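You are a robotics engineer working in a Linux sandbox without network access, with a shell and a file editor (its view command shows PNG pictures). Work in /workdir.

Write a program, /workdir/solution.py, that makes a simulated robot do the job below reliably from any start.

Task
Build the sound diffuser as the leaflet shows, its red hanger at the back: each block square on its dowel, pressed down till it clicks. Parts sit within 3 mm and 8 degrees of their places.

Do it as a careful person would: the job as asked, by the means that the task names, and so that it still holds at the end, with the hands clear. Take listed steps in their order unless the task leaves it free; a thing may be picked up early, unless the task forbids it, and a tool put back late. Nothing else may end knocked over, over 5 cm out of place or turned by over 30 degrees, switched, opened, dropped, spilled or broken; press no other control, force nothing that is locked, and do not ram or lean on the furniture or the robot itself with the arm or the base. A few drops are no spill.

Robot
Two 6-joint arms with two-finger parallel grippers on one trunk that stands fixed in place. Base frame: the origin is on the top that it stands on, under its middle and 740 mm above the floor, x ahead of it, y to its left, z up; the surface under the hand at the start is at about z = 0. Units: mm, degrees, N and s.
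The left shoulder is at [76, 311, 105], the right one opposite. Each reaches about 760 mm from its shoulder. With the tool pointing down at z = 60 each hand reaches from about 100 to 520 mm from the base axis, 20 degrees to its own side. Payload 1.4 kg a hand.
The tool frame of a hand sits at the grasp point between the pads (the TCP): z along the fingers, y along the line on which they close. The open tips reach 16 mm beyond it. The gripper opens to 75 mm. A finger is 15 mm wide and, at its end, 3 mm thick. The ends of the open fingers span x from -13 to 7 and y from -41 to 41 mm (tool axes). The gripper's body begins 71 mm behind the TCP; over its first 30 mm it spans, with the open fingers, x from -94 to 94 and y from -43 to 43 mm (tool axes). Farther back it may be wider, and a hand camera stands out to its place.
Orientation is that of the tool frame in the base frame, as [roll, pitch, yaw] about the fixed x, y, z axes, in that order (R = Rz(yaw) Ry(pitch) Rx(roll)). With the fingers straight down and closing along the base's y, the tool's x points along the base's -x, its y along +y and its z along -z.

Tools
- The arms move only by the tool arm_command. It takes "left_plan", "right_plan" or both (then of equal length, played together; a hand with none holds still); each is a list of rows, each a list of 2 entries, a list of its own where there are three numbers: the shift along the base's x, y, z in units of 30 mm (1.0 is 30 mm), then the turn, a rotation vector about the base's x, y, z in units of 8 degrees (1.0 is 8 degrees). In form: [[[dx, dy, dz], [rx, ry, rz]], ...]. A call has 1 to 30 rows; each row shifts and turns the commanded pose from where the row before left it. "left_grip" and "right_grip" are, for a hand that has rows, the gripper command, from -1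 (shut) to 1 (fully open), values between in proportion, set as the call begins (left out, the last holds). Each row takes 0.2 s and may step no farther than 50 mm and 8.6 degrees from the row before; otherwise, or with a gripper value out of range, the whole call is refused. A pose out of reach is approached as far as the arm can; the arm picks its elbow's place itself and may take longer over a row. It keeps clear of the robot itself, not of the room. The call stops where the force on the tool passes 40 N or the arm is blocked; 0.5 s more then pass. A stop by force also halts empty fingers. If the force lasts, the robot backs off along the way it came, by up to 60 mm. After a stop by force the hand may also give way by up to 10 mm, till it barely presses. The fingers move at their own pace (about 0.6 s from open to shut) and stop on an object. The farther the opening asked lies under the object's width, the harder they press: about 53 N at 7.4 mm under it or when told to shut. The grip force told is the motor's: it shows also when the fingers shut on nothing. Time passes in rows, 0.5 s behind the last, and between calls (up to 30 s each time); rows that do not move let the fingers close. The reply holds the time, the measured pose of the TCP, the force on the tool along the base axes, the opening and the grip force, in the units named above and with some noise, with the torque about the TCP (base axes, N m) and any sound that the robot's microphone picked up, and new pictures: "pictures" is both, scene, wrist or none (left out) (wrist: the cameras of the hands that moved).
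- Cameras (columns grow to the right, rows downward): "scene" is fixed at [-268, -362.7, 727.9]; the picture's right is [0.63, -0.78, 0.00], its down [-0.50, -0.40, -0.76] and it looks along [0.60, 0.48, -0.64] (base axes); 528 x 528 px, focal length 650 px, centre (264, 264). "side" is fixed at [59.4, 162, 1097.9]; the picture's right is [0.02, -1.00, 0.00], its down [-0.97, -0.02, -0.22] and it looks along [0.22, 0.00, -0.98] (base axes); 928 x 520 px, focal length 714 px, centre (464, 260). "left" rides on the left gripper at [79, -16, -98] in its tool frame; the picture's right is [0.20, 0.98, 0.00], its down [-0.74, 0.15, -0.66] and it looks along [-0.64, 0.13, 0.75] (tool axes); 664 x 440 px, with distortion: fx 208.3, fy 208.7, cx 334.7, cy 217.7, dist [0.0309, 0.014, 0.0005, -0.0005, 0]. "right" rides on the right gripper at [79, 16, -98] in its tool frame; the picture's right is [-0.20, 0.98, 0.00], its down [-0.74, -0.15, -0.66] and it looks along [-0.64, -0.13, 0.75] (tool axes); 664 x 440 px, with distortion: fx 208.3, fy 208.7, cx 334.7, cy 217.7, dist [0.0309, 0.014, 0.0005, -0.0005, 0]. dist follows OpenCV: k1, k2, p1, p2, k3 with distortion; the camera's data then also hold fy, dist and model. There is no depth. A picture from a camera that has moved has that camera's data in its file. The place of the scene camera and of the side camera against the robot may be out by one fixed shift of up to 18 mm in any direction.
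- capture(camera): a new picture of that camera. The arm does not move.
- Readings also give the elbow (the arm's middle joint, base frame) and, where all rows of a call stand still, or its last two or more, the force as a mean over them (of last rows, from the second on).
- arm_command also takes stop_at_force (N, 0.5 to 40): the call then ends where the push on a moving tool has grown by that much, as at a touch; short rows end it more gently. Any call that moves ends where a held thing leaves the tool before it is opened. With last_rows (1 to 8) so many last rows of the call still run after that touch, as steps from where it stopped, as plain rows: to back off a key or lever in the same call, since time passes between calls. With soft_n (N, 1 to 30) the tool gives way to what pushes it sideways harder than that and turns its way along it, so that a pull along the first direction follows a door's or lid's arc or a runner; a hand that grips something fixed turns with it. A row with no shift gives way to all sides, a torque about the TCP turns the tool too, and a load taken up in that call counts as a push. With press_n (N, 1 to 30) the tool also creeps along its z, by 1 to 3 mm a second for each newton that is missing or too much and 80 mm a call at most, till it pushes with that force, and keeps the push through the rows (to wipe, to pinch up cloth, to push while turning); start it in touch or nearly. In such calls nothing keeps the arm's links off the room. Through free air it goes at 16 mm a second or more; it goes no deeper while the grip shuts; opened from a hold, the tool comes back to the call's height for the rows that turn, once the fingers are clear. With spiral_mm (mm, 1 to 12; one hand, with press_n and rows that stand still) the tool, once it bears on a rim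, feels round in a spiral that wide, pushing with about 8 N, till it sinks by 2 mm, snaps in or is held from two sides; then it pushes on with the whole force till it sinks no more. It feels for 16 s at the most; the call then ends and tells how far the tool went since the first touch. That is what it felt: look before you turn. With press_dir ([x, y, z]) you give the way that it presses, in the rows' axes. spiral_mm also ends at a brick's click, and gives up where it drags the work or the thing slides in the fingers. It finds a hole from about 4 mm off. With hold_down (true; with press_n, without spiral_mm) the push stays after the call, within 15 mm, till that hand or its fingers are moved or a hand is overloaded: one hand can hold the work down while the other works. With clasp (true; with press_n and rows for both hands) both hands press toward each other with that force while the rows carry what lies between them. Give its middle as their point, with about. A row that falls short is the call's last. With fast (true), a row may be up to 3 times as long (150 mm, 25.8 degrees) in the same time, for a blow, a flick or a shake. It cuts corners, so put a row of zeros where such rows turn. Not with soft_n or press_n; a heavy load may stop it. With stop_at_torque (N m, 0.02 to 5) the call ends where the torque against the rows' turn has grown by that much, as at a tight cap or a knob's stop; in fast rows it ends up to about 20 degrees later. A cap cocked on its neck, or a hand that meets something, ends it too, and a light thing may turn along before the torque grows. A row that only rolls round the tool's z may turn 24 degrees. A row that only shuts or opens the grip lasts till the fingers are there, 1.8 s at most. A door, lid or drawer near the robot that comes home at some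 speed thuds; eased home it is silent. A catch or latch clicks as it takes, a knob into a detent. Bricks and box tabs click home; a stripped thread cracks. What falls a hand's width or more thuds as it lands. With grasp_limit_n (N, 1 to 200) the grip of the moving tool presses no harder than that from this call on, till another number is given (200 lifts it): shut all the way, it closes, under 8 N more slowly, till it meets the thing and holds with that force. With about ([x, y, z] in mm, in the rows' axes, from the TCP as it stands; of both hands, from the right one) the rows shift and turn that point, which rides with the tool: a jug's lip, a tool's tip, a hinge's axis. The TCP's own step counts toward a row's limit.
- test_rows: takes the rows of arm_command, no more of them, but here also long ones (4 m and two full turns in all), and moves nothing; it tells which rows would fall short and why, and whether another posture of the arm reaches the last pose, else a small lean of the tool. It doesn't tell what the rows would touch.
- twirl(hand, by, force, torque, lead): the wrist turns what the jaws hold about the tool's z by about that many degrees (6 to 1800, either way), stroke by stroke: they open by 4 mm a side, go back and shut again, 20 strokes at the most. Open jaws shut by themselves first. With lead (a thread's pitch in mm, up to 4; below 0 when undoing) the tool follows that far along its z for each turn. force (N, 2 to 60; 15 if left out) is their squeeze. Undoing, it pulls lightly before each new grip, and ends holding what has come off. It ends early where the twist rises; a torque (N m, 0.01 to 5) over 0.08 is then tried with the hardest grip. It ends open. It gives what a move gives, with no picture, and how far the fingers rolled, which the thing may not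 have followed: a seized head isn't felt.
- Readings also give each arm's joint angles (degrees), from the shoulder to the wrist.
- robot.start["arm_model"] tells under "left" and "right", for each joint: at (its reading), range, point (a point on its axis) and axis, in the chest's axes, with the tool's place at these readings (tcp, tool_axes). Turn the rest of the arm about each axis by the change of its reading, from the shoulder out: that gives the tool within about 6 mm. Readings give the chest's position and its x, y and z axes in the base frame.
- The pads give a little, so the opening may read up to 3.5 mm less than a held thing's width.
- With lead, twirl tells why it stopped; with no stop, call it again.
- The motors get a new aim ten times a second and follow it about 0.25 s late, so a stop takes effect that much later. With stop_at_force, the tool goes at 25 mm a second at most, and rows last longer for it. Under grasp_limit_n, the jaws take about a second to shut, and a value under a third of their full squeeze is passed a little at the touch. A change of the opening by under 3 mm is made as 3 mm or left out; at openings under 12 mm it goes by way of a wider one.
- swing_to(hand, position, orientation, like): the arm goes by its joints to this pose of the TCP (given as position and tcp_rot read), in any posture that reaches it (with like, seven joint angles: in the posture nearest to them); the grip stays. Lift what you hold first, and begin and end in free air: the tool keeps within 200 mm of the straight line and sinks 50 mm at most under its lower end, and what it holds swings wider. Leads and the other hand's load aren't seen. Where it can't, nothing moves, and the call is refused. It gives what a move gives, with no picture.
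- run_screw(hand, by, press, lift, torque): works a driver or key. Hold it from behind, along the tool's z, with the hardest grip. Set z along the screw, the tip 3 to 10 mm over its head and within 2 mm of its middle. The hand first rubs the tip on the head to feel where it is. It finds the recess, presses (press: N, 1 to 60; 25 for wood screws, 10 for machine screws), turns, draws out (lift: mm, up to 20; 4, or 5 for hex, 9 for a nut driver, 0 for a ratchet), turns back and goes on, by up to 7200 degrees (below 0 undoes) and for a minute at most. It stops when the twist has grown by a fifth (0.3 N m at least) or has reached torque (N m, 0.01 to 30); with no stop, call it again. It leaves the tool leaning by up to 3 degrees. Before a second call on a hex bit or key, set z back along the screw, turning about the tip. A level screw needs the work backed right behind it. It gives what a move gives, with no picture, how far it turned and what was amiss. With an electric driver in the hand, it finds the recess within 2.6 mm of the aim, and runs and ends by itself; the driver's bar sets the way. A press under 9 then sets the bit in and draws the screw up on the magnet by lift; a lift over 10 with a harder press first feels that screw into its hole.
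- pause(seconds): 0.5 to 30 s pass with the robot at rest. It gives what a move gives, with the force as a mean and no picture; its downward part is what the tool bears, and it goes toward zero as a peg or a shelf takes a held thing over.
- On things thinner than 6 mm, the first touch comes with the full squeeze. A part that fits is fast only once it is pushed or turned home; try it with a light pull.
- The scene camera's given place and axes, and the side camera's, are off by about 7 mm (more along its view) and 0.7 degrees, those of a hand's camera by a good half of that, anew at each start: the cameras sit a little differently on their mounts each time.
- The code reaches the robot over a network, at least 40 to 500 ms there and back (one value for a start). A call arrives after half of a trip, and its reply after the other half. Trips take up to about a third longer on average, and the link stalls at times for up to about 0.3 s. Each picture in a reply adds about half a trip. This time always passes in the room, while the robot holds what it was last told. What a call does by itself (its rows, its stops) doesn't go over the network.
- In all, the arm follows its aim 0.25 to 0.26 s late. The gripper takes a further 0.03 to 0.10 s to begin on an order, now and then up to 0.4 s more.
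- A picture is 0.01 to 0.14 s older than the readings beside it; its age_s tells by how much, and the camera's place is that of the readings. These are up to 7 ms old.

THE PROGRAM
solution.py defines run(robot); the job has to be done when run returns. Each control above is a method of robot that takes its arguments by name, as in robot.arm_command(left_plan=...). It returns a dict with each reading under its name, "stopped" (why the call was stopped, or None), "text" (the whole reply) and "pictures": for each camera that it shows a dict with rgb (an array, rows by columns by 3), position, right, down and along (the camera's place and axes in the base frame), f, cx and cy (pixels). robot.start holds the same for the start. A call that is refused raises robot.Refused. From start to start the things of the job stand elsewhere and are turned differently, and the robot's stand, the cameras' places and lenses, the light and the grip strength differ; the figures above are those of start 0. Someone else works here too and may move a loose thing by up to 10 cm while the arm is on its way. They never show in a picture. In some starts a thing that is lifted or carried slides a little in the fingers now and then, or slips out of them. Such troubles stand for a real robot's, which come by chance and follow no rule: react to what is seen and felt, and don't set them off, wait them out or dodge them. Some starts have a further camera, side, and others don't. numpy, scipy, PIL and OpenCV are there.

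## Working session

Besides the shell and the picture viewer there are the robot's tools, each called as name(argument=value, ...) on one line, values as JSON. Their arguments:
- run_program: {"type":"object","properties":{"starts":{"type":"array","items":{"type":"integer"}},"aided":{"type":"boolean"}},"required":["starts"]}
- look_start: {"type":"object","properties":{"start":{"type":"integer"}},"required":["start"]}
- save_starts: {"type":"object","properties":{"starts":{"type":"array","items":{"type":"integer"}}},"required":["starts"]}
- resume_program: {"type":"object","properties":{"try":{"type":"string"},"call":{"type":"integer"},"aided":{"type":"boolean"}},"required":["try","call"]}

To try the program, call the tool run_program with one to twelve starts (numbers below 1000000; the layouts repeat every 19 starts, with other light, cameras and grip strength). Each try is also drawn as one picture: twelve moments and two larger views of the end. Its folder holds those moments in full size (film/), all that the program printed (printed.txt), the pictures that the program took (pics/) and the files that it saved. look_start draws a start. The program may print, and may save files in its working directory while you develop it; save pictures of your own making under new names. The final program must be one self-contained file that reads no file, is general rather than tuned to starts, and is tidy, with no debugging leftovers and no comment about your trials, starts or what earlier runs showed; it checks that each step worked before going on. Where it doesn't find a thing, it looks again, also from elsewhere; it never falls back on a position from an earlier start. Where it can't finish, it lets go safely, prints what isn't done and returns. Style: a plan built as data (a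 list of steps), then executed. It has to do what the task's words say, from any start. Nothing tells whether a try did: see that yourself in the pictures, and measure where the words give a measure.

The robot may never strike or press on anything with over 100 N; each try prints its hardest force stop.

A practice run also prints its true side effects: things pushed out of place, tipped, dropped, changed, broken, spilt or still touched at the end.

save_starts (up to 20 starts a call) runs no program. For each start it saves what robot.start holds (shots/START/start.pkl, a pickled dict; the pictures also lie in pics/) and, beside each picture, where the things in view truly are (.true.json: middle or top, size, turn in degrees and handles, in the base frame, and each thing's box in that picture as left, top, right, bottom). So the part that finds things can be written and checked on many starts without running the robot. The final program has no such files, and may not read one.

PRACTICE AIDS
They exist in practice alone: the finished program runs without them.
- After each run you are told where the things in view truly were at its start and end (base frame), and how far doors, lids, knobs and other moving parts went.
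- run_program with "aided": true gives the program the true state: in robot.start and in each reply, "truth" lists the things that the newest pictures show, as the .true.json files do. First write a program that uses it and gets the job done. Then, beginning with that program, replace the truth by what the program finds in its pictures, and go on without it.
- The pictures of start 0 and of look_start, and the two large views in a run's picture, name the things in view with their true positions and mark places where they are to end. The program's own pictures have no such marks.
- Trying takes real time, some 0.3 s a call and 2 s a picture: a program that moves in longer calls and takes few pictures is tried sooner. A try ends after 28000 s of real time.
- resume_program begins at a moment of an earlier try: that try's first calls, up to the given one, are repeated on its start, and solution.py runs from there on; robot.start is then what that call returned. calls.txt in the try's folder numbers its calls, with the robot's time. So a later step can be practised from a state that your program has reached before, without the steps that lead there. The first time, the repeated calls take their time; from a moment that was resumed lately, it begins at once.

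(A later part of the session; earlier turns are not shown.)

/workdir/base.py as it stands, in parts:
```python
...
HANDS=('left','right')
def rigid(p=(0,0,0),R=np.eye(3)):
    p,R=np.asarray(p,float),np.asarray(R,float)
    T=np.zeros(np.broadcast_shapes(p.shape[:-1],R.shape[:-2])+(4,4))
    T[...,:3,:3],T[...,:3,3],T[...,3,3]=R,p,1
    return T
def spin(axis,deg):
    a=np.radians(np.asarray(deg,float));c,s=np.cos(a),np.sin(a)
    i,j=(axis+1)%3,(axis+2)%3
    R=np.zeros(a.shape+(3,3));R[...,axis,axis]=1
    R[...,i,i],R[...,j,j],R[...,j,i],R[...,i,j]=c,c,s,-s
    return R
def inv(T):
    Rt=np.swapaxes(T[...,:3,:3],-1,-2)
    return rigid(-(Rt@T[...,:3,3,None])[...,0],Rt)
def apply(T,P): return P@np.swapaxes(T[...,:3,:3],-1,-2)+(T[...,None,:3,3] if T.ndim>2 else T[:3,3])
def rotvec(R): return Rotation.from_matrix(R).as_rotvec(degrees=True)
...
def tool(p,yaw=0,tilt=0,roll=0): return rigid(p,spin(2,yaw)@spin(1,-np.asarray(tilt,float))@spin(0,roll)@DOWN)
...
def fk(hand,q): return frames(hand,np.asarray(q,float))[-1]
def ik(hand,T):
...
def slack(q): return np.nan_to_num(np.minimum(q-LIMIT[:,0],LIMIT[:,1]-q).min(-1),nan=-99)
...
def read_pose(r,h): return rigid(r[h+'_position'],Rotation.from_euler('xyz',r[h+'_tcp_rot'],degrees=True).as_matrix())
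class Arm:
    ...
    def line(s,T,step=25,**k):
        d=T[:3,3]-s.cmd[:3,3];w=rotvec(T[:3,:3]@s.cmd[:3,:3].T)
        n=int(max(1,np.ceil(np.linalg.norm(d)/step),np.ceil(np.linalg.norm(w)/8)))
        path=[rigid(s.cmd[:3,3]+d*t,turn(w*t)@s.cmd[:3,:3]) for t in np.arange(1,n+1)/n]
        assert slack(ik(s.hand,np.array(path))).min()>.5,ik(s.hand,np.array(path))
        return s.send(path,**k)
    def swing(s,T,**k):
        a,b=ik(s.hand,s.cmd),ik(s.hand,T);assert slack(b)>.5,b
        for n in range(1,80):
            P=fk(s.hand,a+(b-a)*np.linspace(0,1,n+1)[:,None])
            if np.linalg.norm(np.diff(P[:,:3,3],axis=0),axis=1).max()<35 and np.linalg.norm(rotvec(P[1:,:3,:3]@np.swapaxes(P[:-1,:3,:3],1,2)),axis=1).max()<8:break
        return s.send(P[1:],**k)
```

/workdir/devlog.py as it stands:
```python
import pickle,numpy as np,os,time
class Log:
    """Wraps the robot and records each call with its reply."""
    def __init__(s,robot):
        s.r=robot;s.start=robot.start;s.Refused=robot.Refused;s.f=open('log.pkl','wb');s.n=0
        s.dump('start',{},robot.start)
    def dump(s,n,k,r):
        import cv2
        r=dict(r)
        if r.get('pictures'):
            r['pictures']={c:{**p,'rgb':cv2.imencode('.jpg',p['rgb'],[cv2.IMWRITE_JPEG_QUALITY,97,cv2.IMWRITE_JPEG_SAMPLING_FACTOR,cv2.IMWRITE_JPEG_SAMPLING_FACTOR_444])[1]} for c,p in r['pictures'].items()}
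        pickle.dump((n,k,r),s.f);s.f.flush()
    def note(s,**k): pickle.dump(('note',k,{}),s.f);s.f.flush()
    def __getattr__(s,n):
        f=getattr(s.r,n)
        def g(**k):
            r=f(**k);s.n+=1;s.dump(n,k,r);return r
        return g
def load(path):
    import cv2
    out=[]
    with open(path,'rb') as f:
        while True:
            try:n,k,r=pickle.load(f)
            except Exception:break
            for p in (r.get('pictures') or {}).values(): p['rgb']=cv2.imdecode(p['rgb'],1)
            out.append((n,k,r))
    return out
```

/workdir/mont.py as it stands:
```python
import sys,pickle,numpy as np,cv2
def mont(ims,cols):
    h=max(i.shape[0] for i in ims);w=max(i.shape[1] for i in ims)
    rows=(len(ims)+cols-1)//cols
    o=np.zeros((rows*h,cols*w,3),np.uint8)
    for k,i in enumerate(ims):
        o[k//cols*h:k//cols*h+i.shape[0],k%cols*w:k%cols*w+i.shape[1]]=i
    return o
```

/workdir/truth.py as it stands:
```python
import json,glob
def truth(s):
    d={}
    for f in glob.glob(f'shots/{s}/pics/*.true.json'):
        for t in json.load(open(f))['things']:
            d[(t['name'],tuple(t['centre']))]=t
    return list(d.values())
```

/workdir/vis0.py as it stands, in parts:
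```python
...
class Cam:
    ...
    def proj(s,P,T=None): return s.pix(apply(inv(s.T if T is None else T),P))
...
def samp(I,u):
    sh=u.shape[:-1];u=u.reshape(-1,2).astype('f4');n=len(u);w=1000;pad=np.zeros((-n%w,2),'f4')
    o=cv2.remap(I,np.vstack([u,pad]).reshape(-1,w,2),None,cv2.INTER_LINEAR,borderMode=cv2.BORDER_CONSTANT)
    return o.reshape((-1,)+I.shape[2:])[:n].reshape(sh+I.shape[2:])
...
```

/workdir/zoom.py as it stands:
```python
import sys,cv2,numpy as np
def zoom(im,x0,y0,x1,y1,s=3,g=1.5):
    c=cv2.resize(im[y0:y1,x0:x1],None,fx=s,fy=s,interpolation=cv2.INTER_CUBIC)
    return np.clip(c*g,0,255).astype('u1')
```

View /workdir/tmp/a.png

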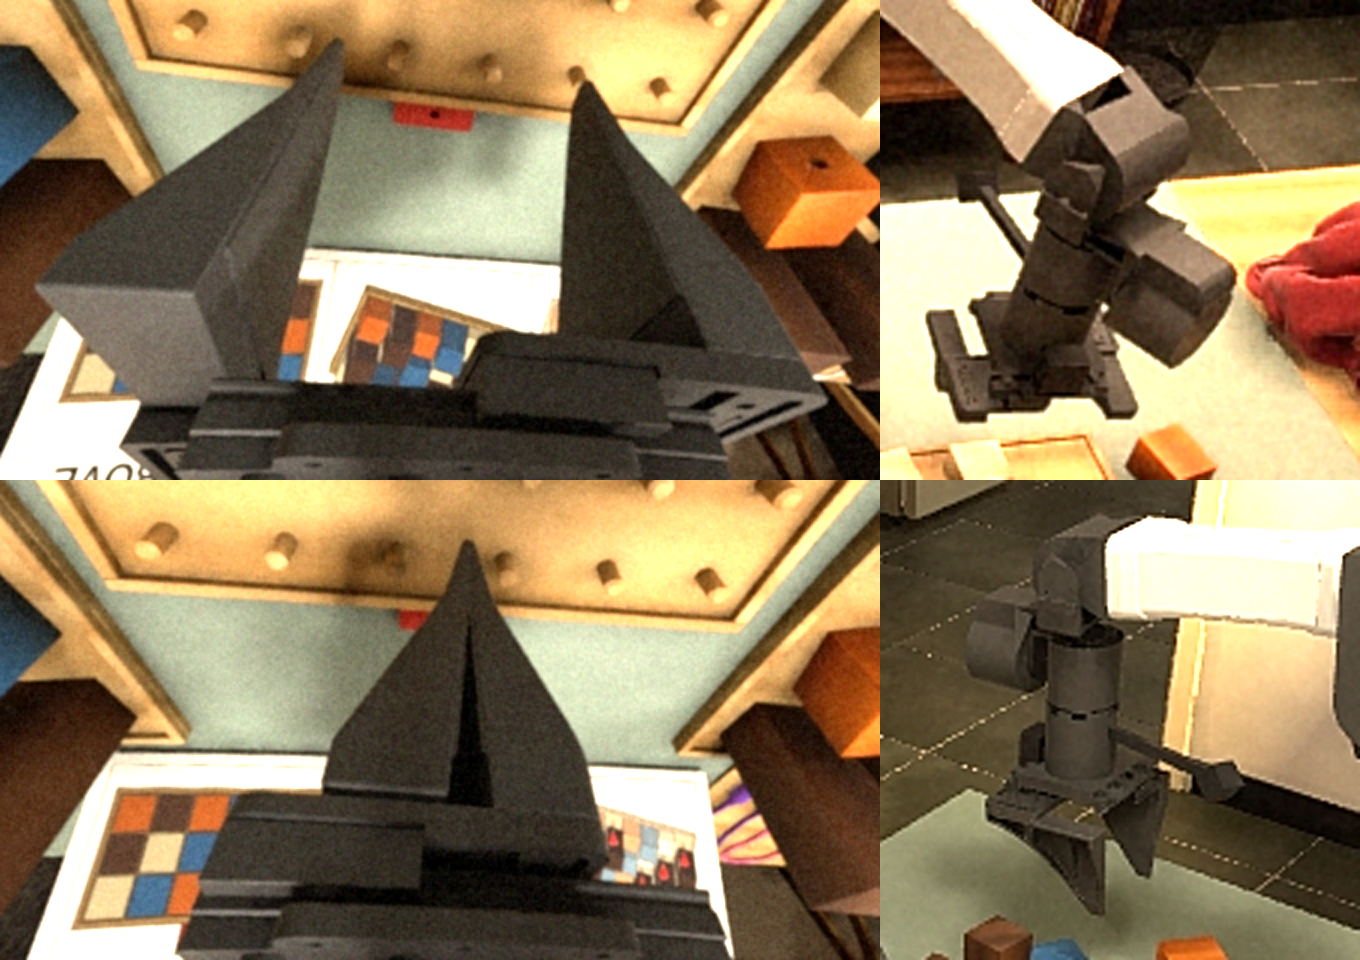

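```bash
cd /workdir; cat > sv.py <<'E'
from base import *
def viewpoint(hand,target,yaw):
    """Highest-scoring tool pose from which the camera sees target ahead of the fingers."""
    tilt,roll,z=np.meshgrid(np.arange(-20,41,4.),np.arange(-24,25,6.),np.arange(150,221,10.))
    T=tool(np.zeros(3),yaw,tilt.ravel(),roll.ravel());R=T[:,:3,:3]
    d=R@[-.34,0,.94];c=R@[79,0,-98.];cz=z.ravel()+c[:,2]
    T[:,:3,3]=np.r_[target,0]+d*(cz/d[:,2])[:,None]-c
    q=ik(hand,T);cost=abs(tilt.ravel())+abs(roll.ravel())*.7-.25*z.ravel()+1e3*(slack(q)<4)+1e3*(q[:,2]<-62)
    i=cost.argmin();return T[i] if cost[i]<500 else None
SURVEY={'left':[((350,570),40),((280,470),0),((400,450),0),((380,440),-60),((370,380),70),((290,260),10),((300,170),-60),((300,110),-10)],
 'right':[((370,-320),-30),((290,-200),0),((400,-160),0),((380,-180),-65),((380,-100),70),((290,-50),0),((300,60),60),((290,100),15)]}
if __name__=='__main__':
  np.set_printoptions(precision=0,suppress=True)
  for h in HANDS:
    for t,y in SURVEY[h]:
        T=viewpoint(h,t,y);print(h,t,y,None if T is None else (T[:3,3],T[:3,2]*100,ik(h,T)))
  for r in (0,90,45):print(ik('left',rigid((380,160,430),spin(0,r)@spin(1,80))))
E
python3 sv.py
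cat > solution.py <<'E'
import sys,os
sys.path.insert(0,'/workdir')
from sv import *
from devlog import Log
def run(robot):
    robot=Log(robot)
    A={h:Arm(robot,h) for h in HANDS}
    for h in HANDS:
        a=A[h];sg=1 if h=='left' else -1
        a.line(tool(a.cmd[:3,3]+(0,0,45),0,8))
        for t,y in SURVEY[h]:a.swing(viewpoint(h,t,y),rest=3,pictures='wrist')
        a.swing(tool((220,sg*450,175),sg*30,5))
    if abs(robot.start['pictures']['side']['position'][0]-59.4)<.1:
        a=A['left'];a.swing(tool((300,250,300),0,45))
        for r,g in ((0,1),(90,1),(0,0.07),(0,-1)):
            a.swing(rigid((380,160,430),spin(0,r)@spin(1,90)),rest=6,left_grip=g,pictures='wrist');robot.capture(camera='side')
E
```

```text
left (350, 570) 40 (array([267., 500., 220.]), array([ 21.,  18., -96.]), array([ 44.,   2., -10.,  82.,  -1.,   4.]))
left (280, 470) 0 (array([266., 470., 160.]), array([   0.,    0., -100.]), array([34.,  7., -1., 84.,  0., 34.]))
left (400, 450) 0 (array([324., 450., 200.]), array([ 21.,   0., -98.]), array([ 29.,   8., -12.,  84.,  -6.,  28.]))
left (380, 440) -60 (array([324., 447., 210.]), array([ 18.,  10., -98.]), array([20., -1., -3., 82.,  2., 80.]))
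left (370, 380) 70 (array([320., 366., 200.]), array([ 20.,  -7., -98.]), array([ 26.,  -1.,  -1.,  83.,  -9., -44.]))
left (290, 260) 10 (array([276., 258., 160.]), array([   0.,    0., -100.]), array([ -8.,  -2.,   8.,  83.,  -0., -18.]))
left (300, 170) -60 (array([293., 182., 160.]), array([   0.,    0., -100.]), array([-31.,   6.,   0.,  84.,   0.,  29.]))
left (300, 110) -10 (array([270., 115., 170.]), array([   7.,   -1., -100.]), array([-38.,   8.,  -4.,  83.,   2., -28.]))
right (370, -320) -30 (array([ 344., -305.,  170.]), array([   6.,   -3., -100.]), array([-4.,  9., -6., 83., -2., 26.]))
right (290, -200) 0 (array([ 276., -200.,  160.]), array([   0.,    0., -100.]), array([21.,  2.,  5., 83.,  0., 21.]))
right (400, -160) 0 (array([ 324., -160.,  200.]), array([ 21.,   0., -98.]), array([ 27.,   7., -11.,  83.,  -5.,  27.]))
right (380, -180) -65 (array([ 325., -168.,  210.]), array([ 19.,   9., -98.]), array([17., -3., -1., 82.,  2., 82.]))
right (380, -100) 70 (array([ 330., -170.,  210.]), array([ 17.,  16., -97.]), array([ 29.,   4., -10.,  83.,   3., -40.]))
right (290, -50) 0 (array([240., -95., 210.]), array([  7.,  21., -98.]), array([39., -0., -4., 84.,  7., 39.]))
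right (300, 60) 60 (array([246., -34., 220.]), array([ 14.,  24., -96.]), array([ 55.,  11., -20.,  83.,   1.,  -5.]))
right (290, 100) 15 (array([215.,  28., 220.]), array([ 14.,  25., -96.]), array([ 60.,  16., -25.,  83.,   0.,  44.]))
[-43. -28.  21.  -7.  42.   9.]
[-46. -26.  19.   7.  36.  90.]
[-45. -27.  20.  -2.  38.  51.]
```

run_program(starts=[0], aided=true)

```text
start 0: the program ran to its end; ended at 81 s after 29 calls; force stops 0; side effects: none; picture: runs/007_start0/film.png
truly, at the start (base frame, mm): diffuser panel middle [294.0, 184.0, 14.0], turned -90.0 degrees; brown diffuser block middle [439.0, 539.0, 51.0], turned -88.0 degrees; brown diffuser block middle [450.0, -12.0, 51.0], turned -82.0 degrees; brown diffuser block middle [439.0, 465.0, 51.0], turned -86.0 degrees; brown diffuser block middle [453.0, -86.0, 51.0], turned -92.0 degrees; brown diffuser block middle [439.0, 391.0, 51.0], turned -93.0 degrees; blue diffuser block middle [428.0, -252.0, 20.0], turned 0.0 degrees; blue diffuser block middle [391.0, 628.0, 20.0], turned -3.0 degrees; blue diffuser block middle [376.0, -15.0, 41.0], turned -83.0 degrees; blue diffuser block middle [365.0, 465.0, 41.0], turned -86.0 degrees; orange diffuser block middle [379.0, -89.0, 31.0], turned -88.0 degrees; orange diffuser block middle [375.0, 397.0, 26.0], turned 7.0 degrees; orange diffuser block middle [382.0, -163.0, 31.0], turned -91.0 degrees; orange diffuser block middle [278.0, 620.0, 20.0], turned 133.0 degrees; cream diffuser block middle [302.0, -18.0, 21.0], turned -89.0 degrees; cream diffuser block middle [291.0, 465.0, 21.0], turned -90.0 degrees
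truly, at the end (base frame, mm): diffuser panel middle [294.0, 184.0, 14.0], turned -90.0 degrees; brown diffuser block middle [439.0, 539.0, 51.0], turned -88.0 degrees; brown diffuser block middle [450.0, -12.0, 51.0], turned -82.0 degrees; brown diffuser block middle [439.0, 465.0, 51.0], turned -86.0 degrees; brown diffuser block middle [453.0, -86.0, 51.0], turned -92.0 degrees; brown diffuser block middle [439.0, 391.0, 51.0], turned -93.0 degrees; blue diffuser block middle [428.0, -252.0, 20.0], turned 0.0 degrees; blue diffuser block middle [391.0, 628.0, 20.0], turned -3.0 degrees; blue diffuser block middle [376.0, -15.0, 41.0], turned -83.0 degrees; blue diffuser block middle [365.0, 465.0, 41.0], turned -86.0 degrees; orange diffuser block middle [379.0, -89.0, 31.0], turned -88.0 degrees; orange diffuser block middle [375.0, 397.0, 26.0], turned 7.0 degrees; orange diffuser block middle [382.0, -163.0, 31.0], turned -91.0 degrees; orange diffuser block middle [278.0, 620.0, 20.0], turned 133.0 degrees; cream diffuser block middle [302.0, -18.0, 21.0], turned -89.0 degrees; cream diffuser block middle [291.0, 465.0, 21.0], turned -90.0 degrees
```

```bash
cd /workdir; cat > t6.py <<'E'
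from vis0 import *;from devlog import load;from mont import mont
import glob
L=load(sorted(glob.glob('runs/*_start0/log.pkl'))[-1]);ims=[];sv=[]
for n,k,r in L[1:]:
    if n=='arm_command':
        last=r
        for h,p in r['pictures'].items():sv.append(cv2.resize(p['rgb'][:300,:,::-1],None,fx=.62,fy=.62,interpolation=cv2.INTER_AREA))
    if n=='capture':
        c=Cam(r['pictures']['side']);T=read_pose(last,'left');ax=0 if abs(T[2,1])>.7 else 1
        z,w=np.meshgrid(np.arange(-230,50,.4),np.arange(-120,120,.4));P=np.zeros(z.shape+(3,));P[...,2]=z;P[...,ax]=w
        if ax==1:P[...,0]=-20
        im=np.clip(samp(c.rgb,c.proj(apply(T,P.reshape(-1,3))).reshape(z.shape+(2,)))[...,::-1]*2.6,0,255).astype('u1').copy()
        for v in range(-220,50,20):
            for u in range(-100,120,20):cv2.circle(im,(int((v+230)/.4),int((u+120)/.4)),3 if u==v==0 else 1,(0,255,255),-1)
        ims.append(im);print(ax,apply(inv(T),c.T[:3,3]).round())
cv2.imwrite('tmp/a.png',mont(ims,2));cv2.imwrite('tmp/b.png',mont(sv[:16],4))
E
python3 t6.py
```

```text
1 [-664.  -11. -318.]
0 [ -11.  663. -321.]
1 [-671.   21. -329.]
1 [-671.   22. -329.]
```

View /workdir/tmp/a.png

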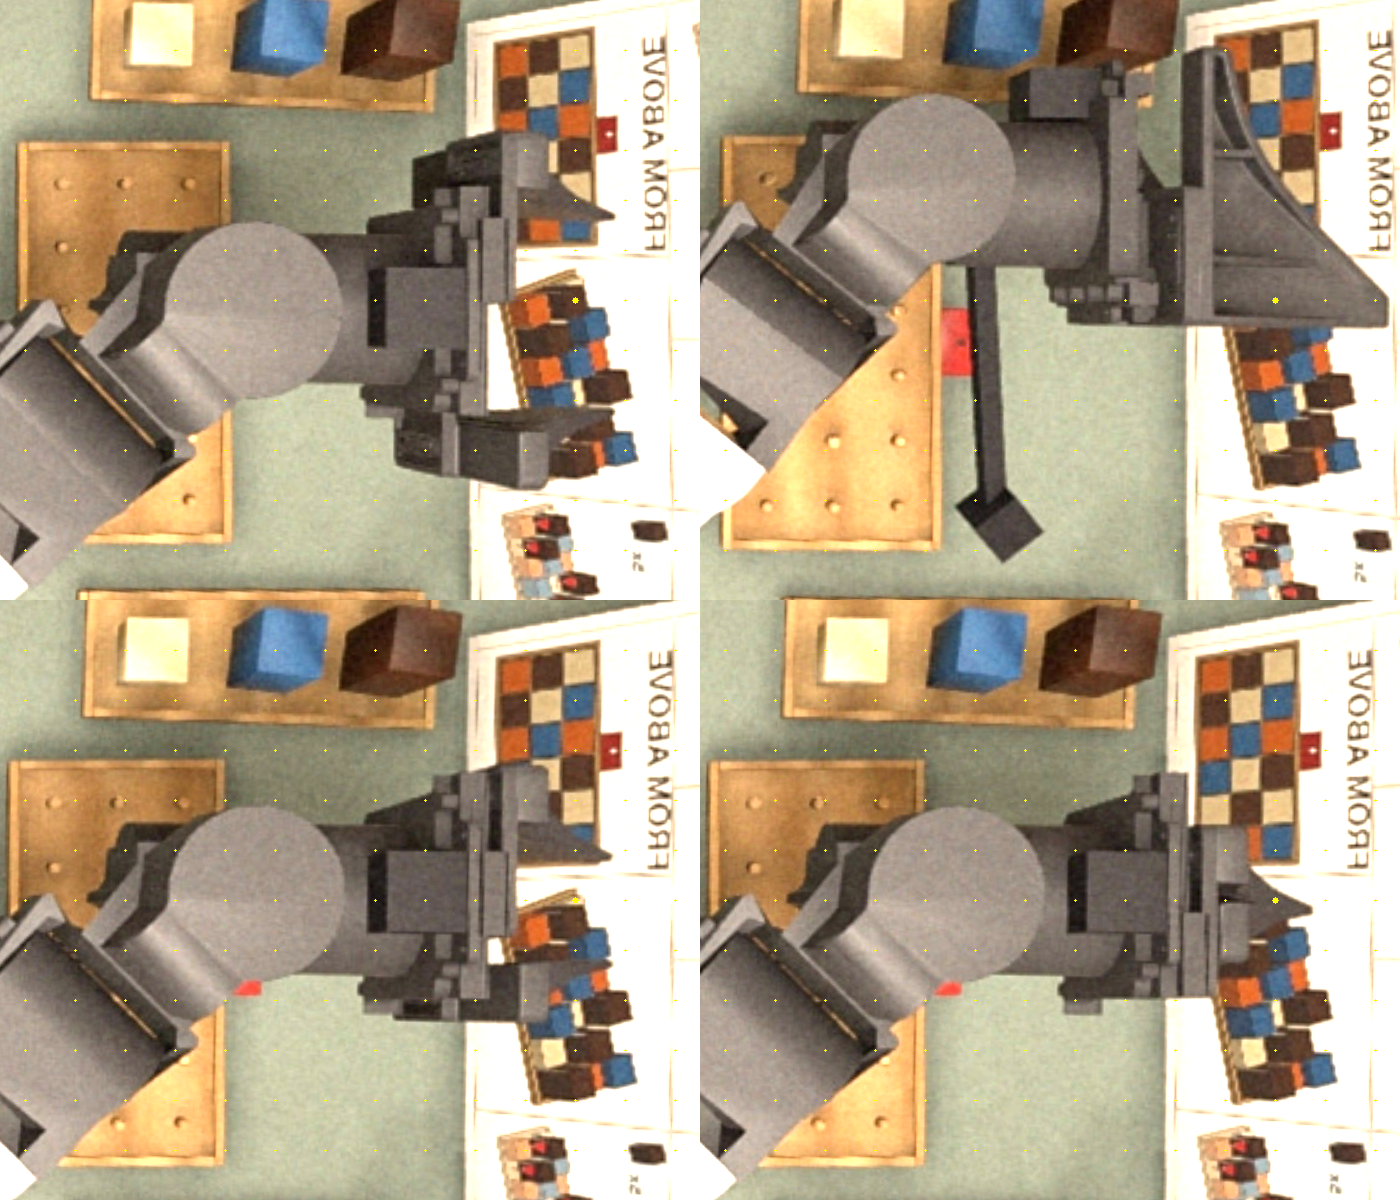

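View /workdir/tmp/b.png

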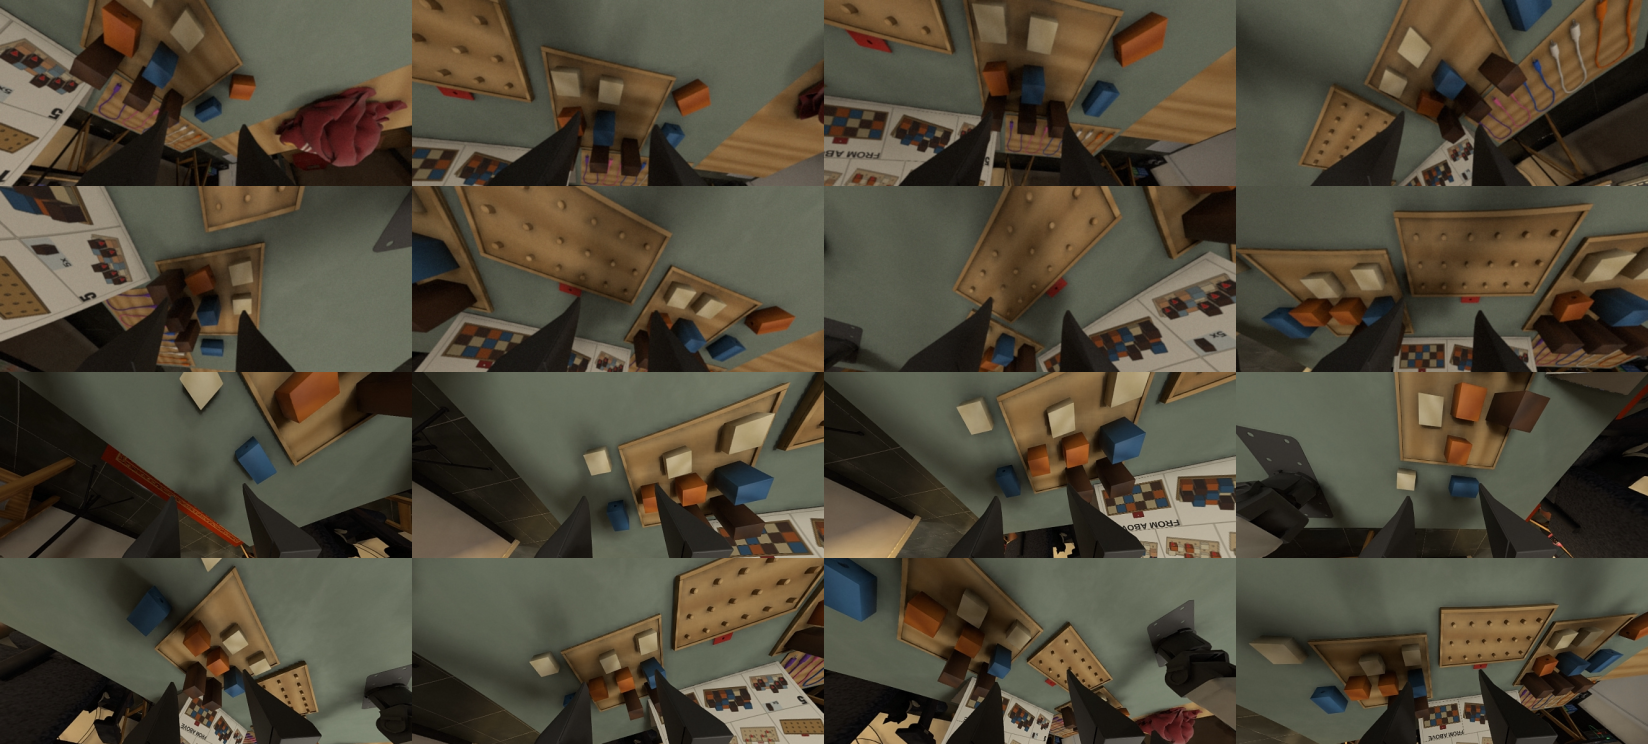

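```bash
cd /workdir
cat > solution.py <<'E'
import sys,os
sys.path.insert(0,'/workdir')
from sv import *
from devlog import Log
def run(robot):
    robot=Log(robot)
    A={h:Arm(robot,h) for h in HANDS}
    for h in HANDS:
        a=A[h];sg=1 if h=='left' else -1
        a.line(tool(a.cmd[:3,3]+(0,0,45),0,8))
        for t,y in SURVEY[h]:a.swing(viewpoint(h,t,y),rest=3,pictures='wrist')
        a.swing(tool((220,sg*450,175),sg*30,5))
    a=A['left'];T=tool((330,150,140),0,15);a.swing(T);q=ik('left',T)
    for d in [-4,0,.5,1,1.2,1.4,1.6,1.2,.8,.4,0,-.4,-.8,-1.2,-1.4,-1.6,-4,4,0]:
        c=q+d*np.array([1,-1,1,1,1,1]);a.line(fk('left',c),rest=3);robot.note(cmd=c,d=d)
E
```

```text
(no output)
```

run_program(starts=[1,4,7,14,16], aided=true)

```text
start 1: the program ran to its end; ended at 86 s after 40 calls; force stops 0; side effects: none; picture: runs/008_start1/film.png
truly, at the start (base frame, mm): diffuser panel middle [266.0, 280.0, 14.0], turned -179.0 degrees; brown diffuser block middle [389.0, 589.0, 51.0], turned -88.0 degrees; brown diffuser block middle [389.0, 19.0, 51.0], turned -84.0 degrees; brown diffuser block middle [389.0, 515.0, 51.0], turned -86.0 degrees; brown diffuser block middle [389.0, -55.0, 51.0], turned -94.0 degrees; brown diffuser block middle [389.0, 441.0, 51.0], turned -93.0 degrees; blue diffuser block middle [389.0, -129.0, 41.0], turned -85.0 degrees; blue diffuser block middle [344.0, 678.0, 20.0], turned 21.0 degrees; blue diffuser block middle [315.0, 19.0, 41.0], turned -86.0 degrees; blue diffuser block middle [315.0, 515.0, 41.0], turned -86.0 degrees; orange diffuser block middle [321.0, -98.0, 26.0], turned 14.0 degrees; orange diffuser block middle [315.0, 441.0, 31.0], turned -93.0 degrees; orange diffuser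 block middle [281.0, -217.0, 20.0], turned 63.0 degrees; orange diffuser block middle [266.0, 590.0, 26.0], turned -155.0 degrees; cream diffuser block middle [241.0, 19.0, 21.0], turned -91.0 degrees; cream diffuser block middle [243.0, 500.0, 21.0], turned -173.0 degrees
truly, at the end (base frame, mm): diffuser panel middle [266.0, 280.0, 14.0], turned -179.0 degrees; brown diffuser block middle [389.0, 589.0, 51.0], turned -88.0 degrees; brown diffuser block middle [389.0, 19.0, 51.0], turned -84.0 degrees; brown diffuser block middle [389.0, 515.0, 51.0], turned -86.0 degrees; brown diffuser block middle [389.0, -55.0, 51.0], turned -94.0 degrees; brown diffuser block middle [389.0, 441.0, 51.0], turned -93.0 degrees; blue diffuser block middle [389.0, -129.0, 41.0], turned -85.0 degrees; blue diffuser block middle [344.0, 678.0, 20.0], turned 21.0 degrees; blue diffuser block middle [315.0, 19.0, 41.0], turned -86.0 degrees; blue diffuser block middle [315.0, 515.0, 41.0], turned -86.0 degrees; orange diffuser block middle [321.0, -98.0, 26.0], turned 14.0 degrees; orange diffuser block middle [315.0, 441.0, 31.0], turned -93.0 degrees; orange diffuser block middle [281.0, -217.0, 20.0], turned 63.0 degrees; orange diffuser block middle [266.0, 590.0, 26.0], turned -155.0 degrees; cream diffuser block middle [241.0, 19.0, 21.0], turned -91.0 degrees; cream diffuser block middle [243.0, 500.0, 21.0], turned -173.0 degrees

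start 4: the program ran to its end; ended at 86 s after 40 calls; force stops 0; side effects: none; picture: runs/008_start4/film.png
truly, at the start (base frame, mm): diffuser panel middle [270.0, 113.0, 14.0], turned -172.0 degrees; brown diffuser block middle [464.0, 523.0, 22.0], turned -180.0 degrees; brown diffuser block middle [454.0, -124.0, 51.0], turned -87.0 degrees; brown diffuser block middle [439.0, 365.0, 51.0], turned -86.0 degrees; brown diffuser block middle [451.0, -198.0, 51.0], turned -96.0 degrees; brown diffuser block middle [439.0, 291.0, 51.0], turned -93.0 degrees; blue diffuser block middle [444.0, -259.0, 26.0], turned -105.0 degrees; blue diffuser block middle [320.0, 529.0, 20.0], turned -175.0 degrees; blue diffuser block middle [380.0, -122.0, 41.0], turned -88.0 degrees; blue diffuser block middle [365.0, 365.0, 41.0], turned -86.0 degrees; orange diffuser block middle [377.0, -195.0, 31.0], turned -93.0 degrees; orange diffuser block middle [365.0, 291.0, 31.0], turned -93.0 degrees; orange diffuser block middle [354.0, -356.0, 20.0], turned -130.0 degrees; orange diffuser block middle [291.0, 439.0, 31.0], turned -93.0 degrees; cream diffuser block middle [306.0, -119.0, 21.0], turned -93.0 degrees; cream diffuser block middle [291.0, 365.0, 21.0], turned -90.0 degrees
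truly, at the end (base frame, mm): diffuser panel middle [270.0, 113.0, 14.0], turned -172.0 degrees; brown diffuser block middle [464.0, 523.0, 22.0], turned -180.0 degrees; brown diffuser block middle [454.0, -124.0, 51.0], turned -87.0 degrees; brown diffuser block middle [439.0, 365.0, 51.0], turned -86.0 degrees; brown diffuser block middle [451.0, -198.0, 51.0], turned -96.0 degrees; brown diffuser block middle [439.0, 291.0, 51.0], turned -93.0 degrees; blue diffuser block middle [444.0, -259.0, 26.0], turned -105.0 degrees; blue diffuser block middle [320.0, 529.0, 20.0], turned -175.0 degrees; blue diffuser block middle [380.0, -122.0, 41.0], turned -88.0 degrees; blue diffuser block middle [365.0, 365.0, 41.0], turned -86.0 degrees; orange diffuser block middle [377.0, -195.0, 31.0], turned -93.0 degrees; orange diffuser block middle [365.0, 291.0, 31.0], turned -93.0 degrees; orange diffuser block middle [354.0, -356.0, 20.0], turned -130.0 degrees; orange diffuser block middle [291.0, 439.0, 31.0], turned -93.0 degrees; cream diffuser block middle [306.0, -119.0, 21.0], turned -93.0 degrees; cream diffuser block middle [291.0, 365.0, 21.0], turned -90.0 degrees

start 7: the program ran to its end; ended at 86 s after 40 calls; force stops 0; side effects: none; picture: runs/008_start7/film.png
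truly, at the start (base frame, mm): diffuser panel middle [288.0, 189.0, 14.0], turned 30.0 degrees; brown diffuser block middle [439.0, 539.0, 51.0], turned -88.0 degrees; brown diffuser block middle [439.0, -31.0, 51.0], turned -84.0 degrees; brown diffuser block middle [437.0, 462.0, 26.0], turned -89.0 degrees; brown diffuser block middle [439.0, -105.0, 51.0], turned -94.0 degrees; brown diffuser block middle [439.0, 391.0, 51.0], turned -93.0 degrees; blue diffuser block middle [410.0, -174.0, 26.0], turned 13.0 degrees; blue diffuser block middle [390.0, 628.0, 20.0], turned -174.0 degrees; blue diffuser block middle [348.0, -27.0, 26.0], turned 163.0 degrees; blue diffuser block middle [369.0, 483.0, 26.0], turned -5.0 degrees; orange diffuser block middle [365.0, -105.0, 31.0], turned -90.0 degrees; orange diffuser block middle [365.0, 391.0, 31.0], turned -93.0 degrees; orange diffuser block middle [284.0, -251.0, 20.0], turned -169.0 degrees; orange diffuser block middle [304.0, 624.0, 20.0], turned 15.0 degrees; cream diffuser block middle [291.0, -31.0, 21.0], turned -91.0 degrees; cream diffuser block middle [291.0, 465.0, 21.0], turned -90.0 degrees
truly, at the end (base frame, mm): diffuser panel middle [288.0, 189.0, 14.0], turned 30.0 degrees; brown diffuser block middle [439.0, 539.0, 51.0], turned -88.0 degrees; brown diffuser block middle [439.0, -31.0, 51.0], turned -84.0 degrees; brown diffuser block middle [437.0, 462.0, 26.0], turned -89.0 degrees; brown diffuser block middle [439.0, -105.0, 51.0], turned -94.0 degrees; brown diffuser block middle [439.0, 391.0, 51.0], turned -93.0 degrees; blue diffuser block middle [410.0, -174.0, 26.0], turned 13.0 degrees; blue diffuser block middle [390.0, 628.0, 20.0], turned -174.0 degrees; blue diffuser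 block middle [348.0, -27.0, 26.0], turned 163.0 degrees; blue diffuser block middle [369.0, 483.0, 26.0], turned -5.0 degrees; orange diffuser block middle [365.0, -105.0, 31.0], turned -90.0 degrees; orange diffuser block middle [365.0, 391.0, 31.0], turned -93.0 degrees; orange diffuser block middle [284.0, -251.0, 20.0], turned -169.0 degrees; orange diffuser block middle [304.0, 624.0, 20.0], turned 15.0 degrees; cream diffuser block middle [291.0, -31.0, 21.0], turned -91.0 degrees; cream diffuser block middle [291.0, 465.0, 21.0], turned -90.0 degrees

start 14: the program ran to its end; ended at 100 s after 40 calls; force stops 0; side effects: none; picture: runs/008_start14/film.png
truly, at the start (base frame, mm): diffuser panel middle [304.0, 106.0, 14.0], turned 173.0 degrees; brown diffuser block middle [396.0, 572.0, 22.0], turned 172.0 degrees; brown diffuser block middle [382.0, -66.0, 51.0], turned -81.0 degrees; brown diffuser block middle [378.0, 439.0, 26.0], turned -88.0 degrees; brown diffuser block middle [387.0, -140.0, 51.0], turned -90.0 degrees; brown diffuser block middle [380.0, 341.0, 54.0], turned -93.0 degrees; blue diffuser block middle [391.0, -214.0, 41.0], turned -81.0 degrees; blue diffuser block middle [296.0, 576.0, 20.0], turned 175.0 degrees; blue diffuser block middle [308.0, -71.0, 41.0], turned -82.0 degrees; blue diffuser block middle [301.0, 420.0, 26.0], turned 1.0 degrees; orange diffuser block middle [313.0, -144.0, 31.0], turned -87.0 degrees; orange diffuser block middle [315.0, 341.0, 31.0], turned -93.0 degrees; orange diffuser block middle [274.0, -305.0, 20.0], turned -172.0 degrees; orange diffuser block middle [197.0, 580.0, 20.0], turned -158.0 degrees; cream diffuser block middle [234.0, -75.0, 21.0], turned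 -87.0 degrees; cream diffuser block middle [241.0, 415.0, 21.0], turned -90.0 degrees
truly, at the end (base frame, mm): diffuser panel middle [304.0, 106.0, 14.0], turned 173.0 degrees; brown diffuser block middle [396.0, 572.0, 22.0], turned 172.0 degrees; brown diffuser block middle [382.0, -66.0, 51.0], turned -81.0 degrees; brown diffuser block middle [378.0, 439.0, 26.0], turned -87.0 degrees; brown diffuser block middle [387.0, -140.0, 51.0], turned -90.0 degrees; brown diffuser block middle [389.0, 341.0, 51.0], turned -93.0 degrees; blue diffuser block middle [391.0, -214.0, 41.0], turned -81.0 degrees; blue diffuser block middle [296.0, 576.0, 20.0], turned 175.0 degrees; blue diffuser block middle [308.0, -71.0, 41.0], turned -82.0 degrees; blue diffuser block middle [301.0, 420.0, 26.0], turned 2.0 degrees; orange diffuser block middle [313.0, -144.0, 31.0], turned -87.0 degrees; orange diffuser block middle [315.0, 341.0, 31.0], turned -93.0 degrees; orange diffuser block middle [274.0, -305.0, 20.0], turned -172.0 degrees; orange diffuser block middle [197.0, 580.0, 20.0], turned -158.0 degrees; cream diffuser block middle [234.0, -75.0, 21.0], turned -87.0 degrees; cream diffuser block middle [241.0, 415.0, 21.0], turned -90.0 degrees

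start 16: the program ran to its end; ended at 96 s after 40 calls; force stops 0; side effects: none; picture: runs/008_start16/film.png
truly, at the start (base frame, mm): diffuser panel middle [300.0, 187.0, 14.0], turned -4.0 degrees; brown diffuser block middle [349.0, 586.0, 26.0], turned -17.0 degrees; brown diffuser block middle [389.0, 19.0, 51.0], turned -84.0 degrees; brown diffuser block middle [389.0, 515.0, 51.0], turned -86.0 degrees; brown diffuser block middle [389.0, -55.0, 51.0], turned -94.0 degrees; brown diffuser block middle [389.0, 441.0, 51.0], turned -93.0 degrees; blue diffuser block middle [254.0, -205.0, 20.0], turned 175.0 degrees; blue diffuser block middle [350.0, 672.0, 20.0], turned 160.0 degrees; blue diffuser block middle [315.0, 19.0, 41.0], turned -86.0 degrees; blue diffuser block middle [322.0, 526.0, 26.0], turned 99.0 degrees; orange diffuser block middle [315.0, -55.0, 31.0], turned -90.0 degrees; orange diffuser block middle [315.0, 441.0, 31.0], turned -93.0 degrees; orange diffuser block middle [315.0, -129.0, 31.0], turned -93.0 degrees; orange diffuser block middle [241.0, 589.0, 31.0], turned -93.0 degrees; cream diffuser block middle [241.0, 19.0, 21.0], turned -91.0 degrees; cream diffuser block middle [241.0, 515.0, 21.0], turned -90.0 degrees
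truly, at the end (base frame, mm): diffuser panel middle [300.0, 187.0, 14.0], turned -4.0 degrees; brown diffuser block middle [349.0, 586.0, 26.0], turned -17.0 degrees; brown diffuser block middle [389.0, 19.0, 51.0], turned -84.0 degrees; brown diffuser block middle [389.0, 515.0, 51.0], turned -86.0 degrees; brown diffuser block middle [389.0, -55.0, 51.0], turned -94.0 degrees; brown diffuser block middle [389.0, 441.0, 51.0], turned -93.0 degrees; blue diffuser block middle [254.0, -205.0, 20.0], turned 175.0 degrees; blue diffuser block middle [350.0, 672.0, 20.0], turned 160.0 degrees; blue diffuser block middle [315.0, 19.0, 41.0], turned -86.0 degrees; blue diffuser block middle [322.0, 526.0, 26.0], turned 99.0 degrees; orange diffuser block middle [315.0, -55.0, 31.0], turned -90.0 degrees; orange diffuser block middle [315.0, 441.0, 31.0], turned -93.0 degrees; orange diffuser block middle [315.0, -129.0, 31.0], turned -93.0 degrees; orange diffuser block middle [241.0, 589.0, 31.0], turned -93.0 degrees; cream diffuser block middle [241.0, 19.0, 21.0], turned -91.0 degrees; cream diffuser block middle [241.0, 515.0, 21.0], turned -90.0 degrees
```

```bash
cd /workdir; cat > t7.py <<'E'
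from base import *;from devlog import load
import glob
np.set_printoptions(precision=2,suppress=True,linewidth=200,floatmode='fixed',sign=' ')
for i,f in enumerate(sorted(glob.glob('runs/008_*/log.pkl'))):
    print(f);L=load(f)
    for (n,k,r),(n2,k2,_) in zip(L,L[1:]):
        if n2=='note' and (i<2 or k2['d'] in(4,-4)):print('%5.1f'%k2['d'],(ik('left',read_pose(r,'left'))-k2['cmd'])*[1,-1,1,1,1,1])
E
python3 t7.py
```

```text
runs/008_start1/log.pkl
 -4.0 [ 0.02  0.86  0.78  0.87  0.70  0.23]
  0.0 [-0.48 -0.98 -0.61 -0.88 -1.12 -0.60]
  0.5 [-0.68 -0.98 -0.49 -0.75 -0.69 -0.70]
  1.0 [-0.54 -0.85 -0.46 -0.77 -0.92 -0.53]
  1.2 [-0.59 -1.03 -0.67 -0.57 -0.82 -0.54]
  1.4 [-0.29 -0.78 -0.40 -0.79 -0.79 -0.35]
  1.6 [-0.45 -0.81 -0.36 -0.74 -0.60 -0.55]
  1.2 [-0.28 -0.43 -0.00 -0.31 -0.20 -0.18]
  0.8 [ 0.04 -0.09  0.35  0.11  0.06  0.23]
  0.4 [ 0.10  0.40  0.85  0.43  0.54  0.51]
  0.0 [ 0.23  0.70  1.08  0.80  0.73  0.66]
 -0.4 [ 0.28  0.90  1.25  0.57  0.50  0.61]
 -0.8 [ 0.06  0.94  1.14  0.72  0.83  0.46]
 -1.2 [ 0.10  0.96  1.34  0.35  0.78  0.48]
 -1.4 [-0.04  1.00  1.28  0.54  1.00  0.47]
 -1.6 [ 0.14  1.12  1.46  0.36  0.61  0.59]
 -4.0 [-0.27  0.90  1.16  0.79  0.93  0.11]
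  4.0 [-0.20 -0.43 -0.02 -1.07 -0.98 -0.35]
  0.0 [ 0.24  0.86  1.22  0.35  0.49  0.82]
runs/008_start14/log.pkl
 -4.0 [ 0.15  0.74  0.45  1.13  0.33  0.52]
  0.0 [-0.29 -0.96 -0.67 -0.62 -0.61 -0.34]
  0.5 [-0.36 -0.84 -0.29 -0.81 -0.70 -0.29]
  1.0 [-0.33 -0.86 -0.44 -0.65 -0.61 -0.35]
  1.2 [-0.43 -1.00 -0.57 -0.46 -0.48 -0.50]
  1.4 [-0.28 -1.05 -0.76 -0.61 -0.62 -0.36]
  1.6 [-0.29 -1.16 -0.76 -0.69 -0.57 -0.30]
  1.2 [ 0.08 -0.72 -0.29 -0.36 -0.25  0.07]
  0.8 [ 0.20 -0.28  0.13  0.03  0.08  0.40]
  0.4 [ 0.16  0.09  0.42  0.52  0.48  0.38]
  0.0 [ 0.21  0.45  0.80  0.88  0.39  0.54]
 -0.4 [ 0.37  0.52  0.56  0.95  0.23  0.59]
 -0.8 [ 0.19  0.54  0.68  0.89  0.39  0.57]
 -1.2 [ 0.29  0.60  0.77  0.83  0.43  0.73]
 -1.4 [ 0.22  0.80  0.89  0.79  0.46  0.62]
 -1.6 [ 0.13  0.94  1.10  0.48  0.53  0.58]
 -4.0 [ 0.19  0.95  1.18  0.43  0.40  0.69]
  4.0 [-0.62 -0.84 -0.64 -0.55 -0.72 -1.10]
  0.0 [ 0.23  0.88  0.82  1.09  0.44  0.39]
runs/008_start16/log.pkl
 -4.0 [-0.28  0.85  1.00  0.61  0.84  0.25]
 -4.0 [ 0.16  1.34  1.40  0.68  0.71  0.67]
  4.0 [-0.33 -1.06 -1.14 -0.14 -0.79 -0.63]
runs/008_start4/log.pkl
 -4.0 [ 0.12  1.12  1.12  0.47  0.69  0.57]
 -4.0 [ 0.19  0.72  1.02  0.42  0.54  0.50]
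  4.0 [-0.51 -0.98 -0.47 -0.53 -0.87 -0.72]
runs/008_start7/log.pkl
 -4.0 [-0.32  1.42  1.52  0.75  0.79  0.19]
 -4.0 [ 0.33  1.00  1.02  0.75  0.56  0.72]
  4.0 [-0.46 -0.59 -0.01 -0.72 -0.68 -0.77]
```

```bash
cd /workdir
cat > t8.py <<'E'
from vis0 import *;from devlog import load;from mont import *
import glob
np.set_printoptions(precision=1,suppress=True,linewidth=200)
# mean silhouette of each finger over starts, aligned at the tip
S={}
for s in range(20):
  st=pickle.load(open(f'shots/{s}/start.pkl','rb'))
  for h in HANDS:S.setdefault(h,[]).append(inv(read_pose(st,h))@Cam(st['pictures'][h]).T)
for h in HANDS:A=np.array(S[h]);print(h,A[:,:3,3].mean(0),A[:,:3,3].std(0),rotvec(A[:,:3,:3]).mean(0),rotvec(A[:,:3,:3]).std(0))
ims=[]
for f in sorted(glob.glob('runs/00[678]_*/log.pkl')):
  L=load(f)
  for h in HANDS:
    P=[r['pictures'][h] for n,k,r in L[1:] if h in r.get('pictures',{})][:8]
    I=np.percentile([p['rgb'].astype('f4').mean(-1) for p in P],80,axis=0)
    c=Cam(L[0][2]['pictures'][h]);M=inv(read_pose(L[0][2],h))@c.T
    im=cv2.cvtColor(cv2.resize(np.clip(I[160:260,240:440]*2,0,255).astype('u1'),None,fx=2,fy=2),8)
    z=np.arange(16,-30,-4.)
    for sg in(-1,1):
      for P3 in (np.c_[z*0+8,sg*(37.5+3+(16-z)*.42),z],np.c_[-2-(16-z),z*0+sg*37.5,z]):
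        for u in c.proj(P3,M):cv2.circle(im,tuple(np.round((u-[240,160])*2+.5).astype(int)),1,(0,0,255),-1)
    ims.append(im)
cv2.imwrite('tmp/a.png',mont(ims,4))
E
python3 t8.py
```

```text
left [ 78.7 -16.1 -98. ] [0.5 0.5 0.1] [-34.3 -28.   74.7] [0.1 0.1 0.1]
right [ 78.7  16.6 -97.7] [1.  0.7 0.7] [-29.5 -36.2  96.8] [0.1 0.1 0. ]
```

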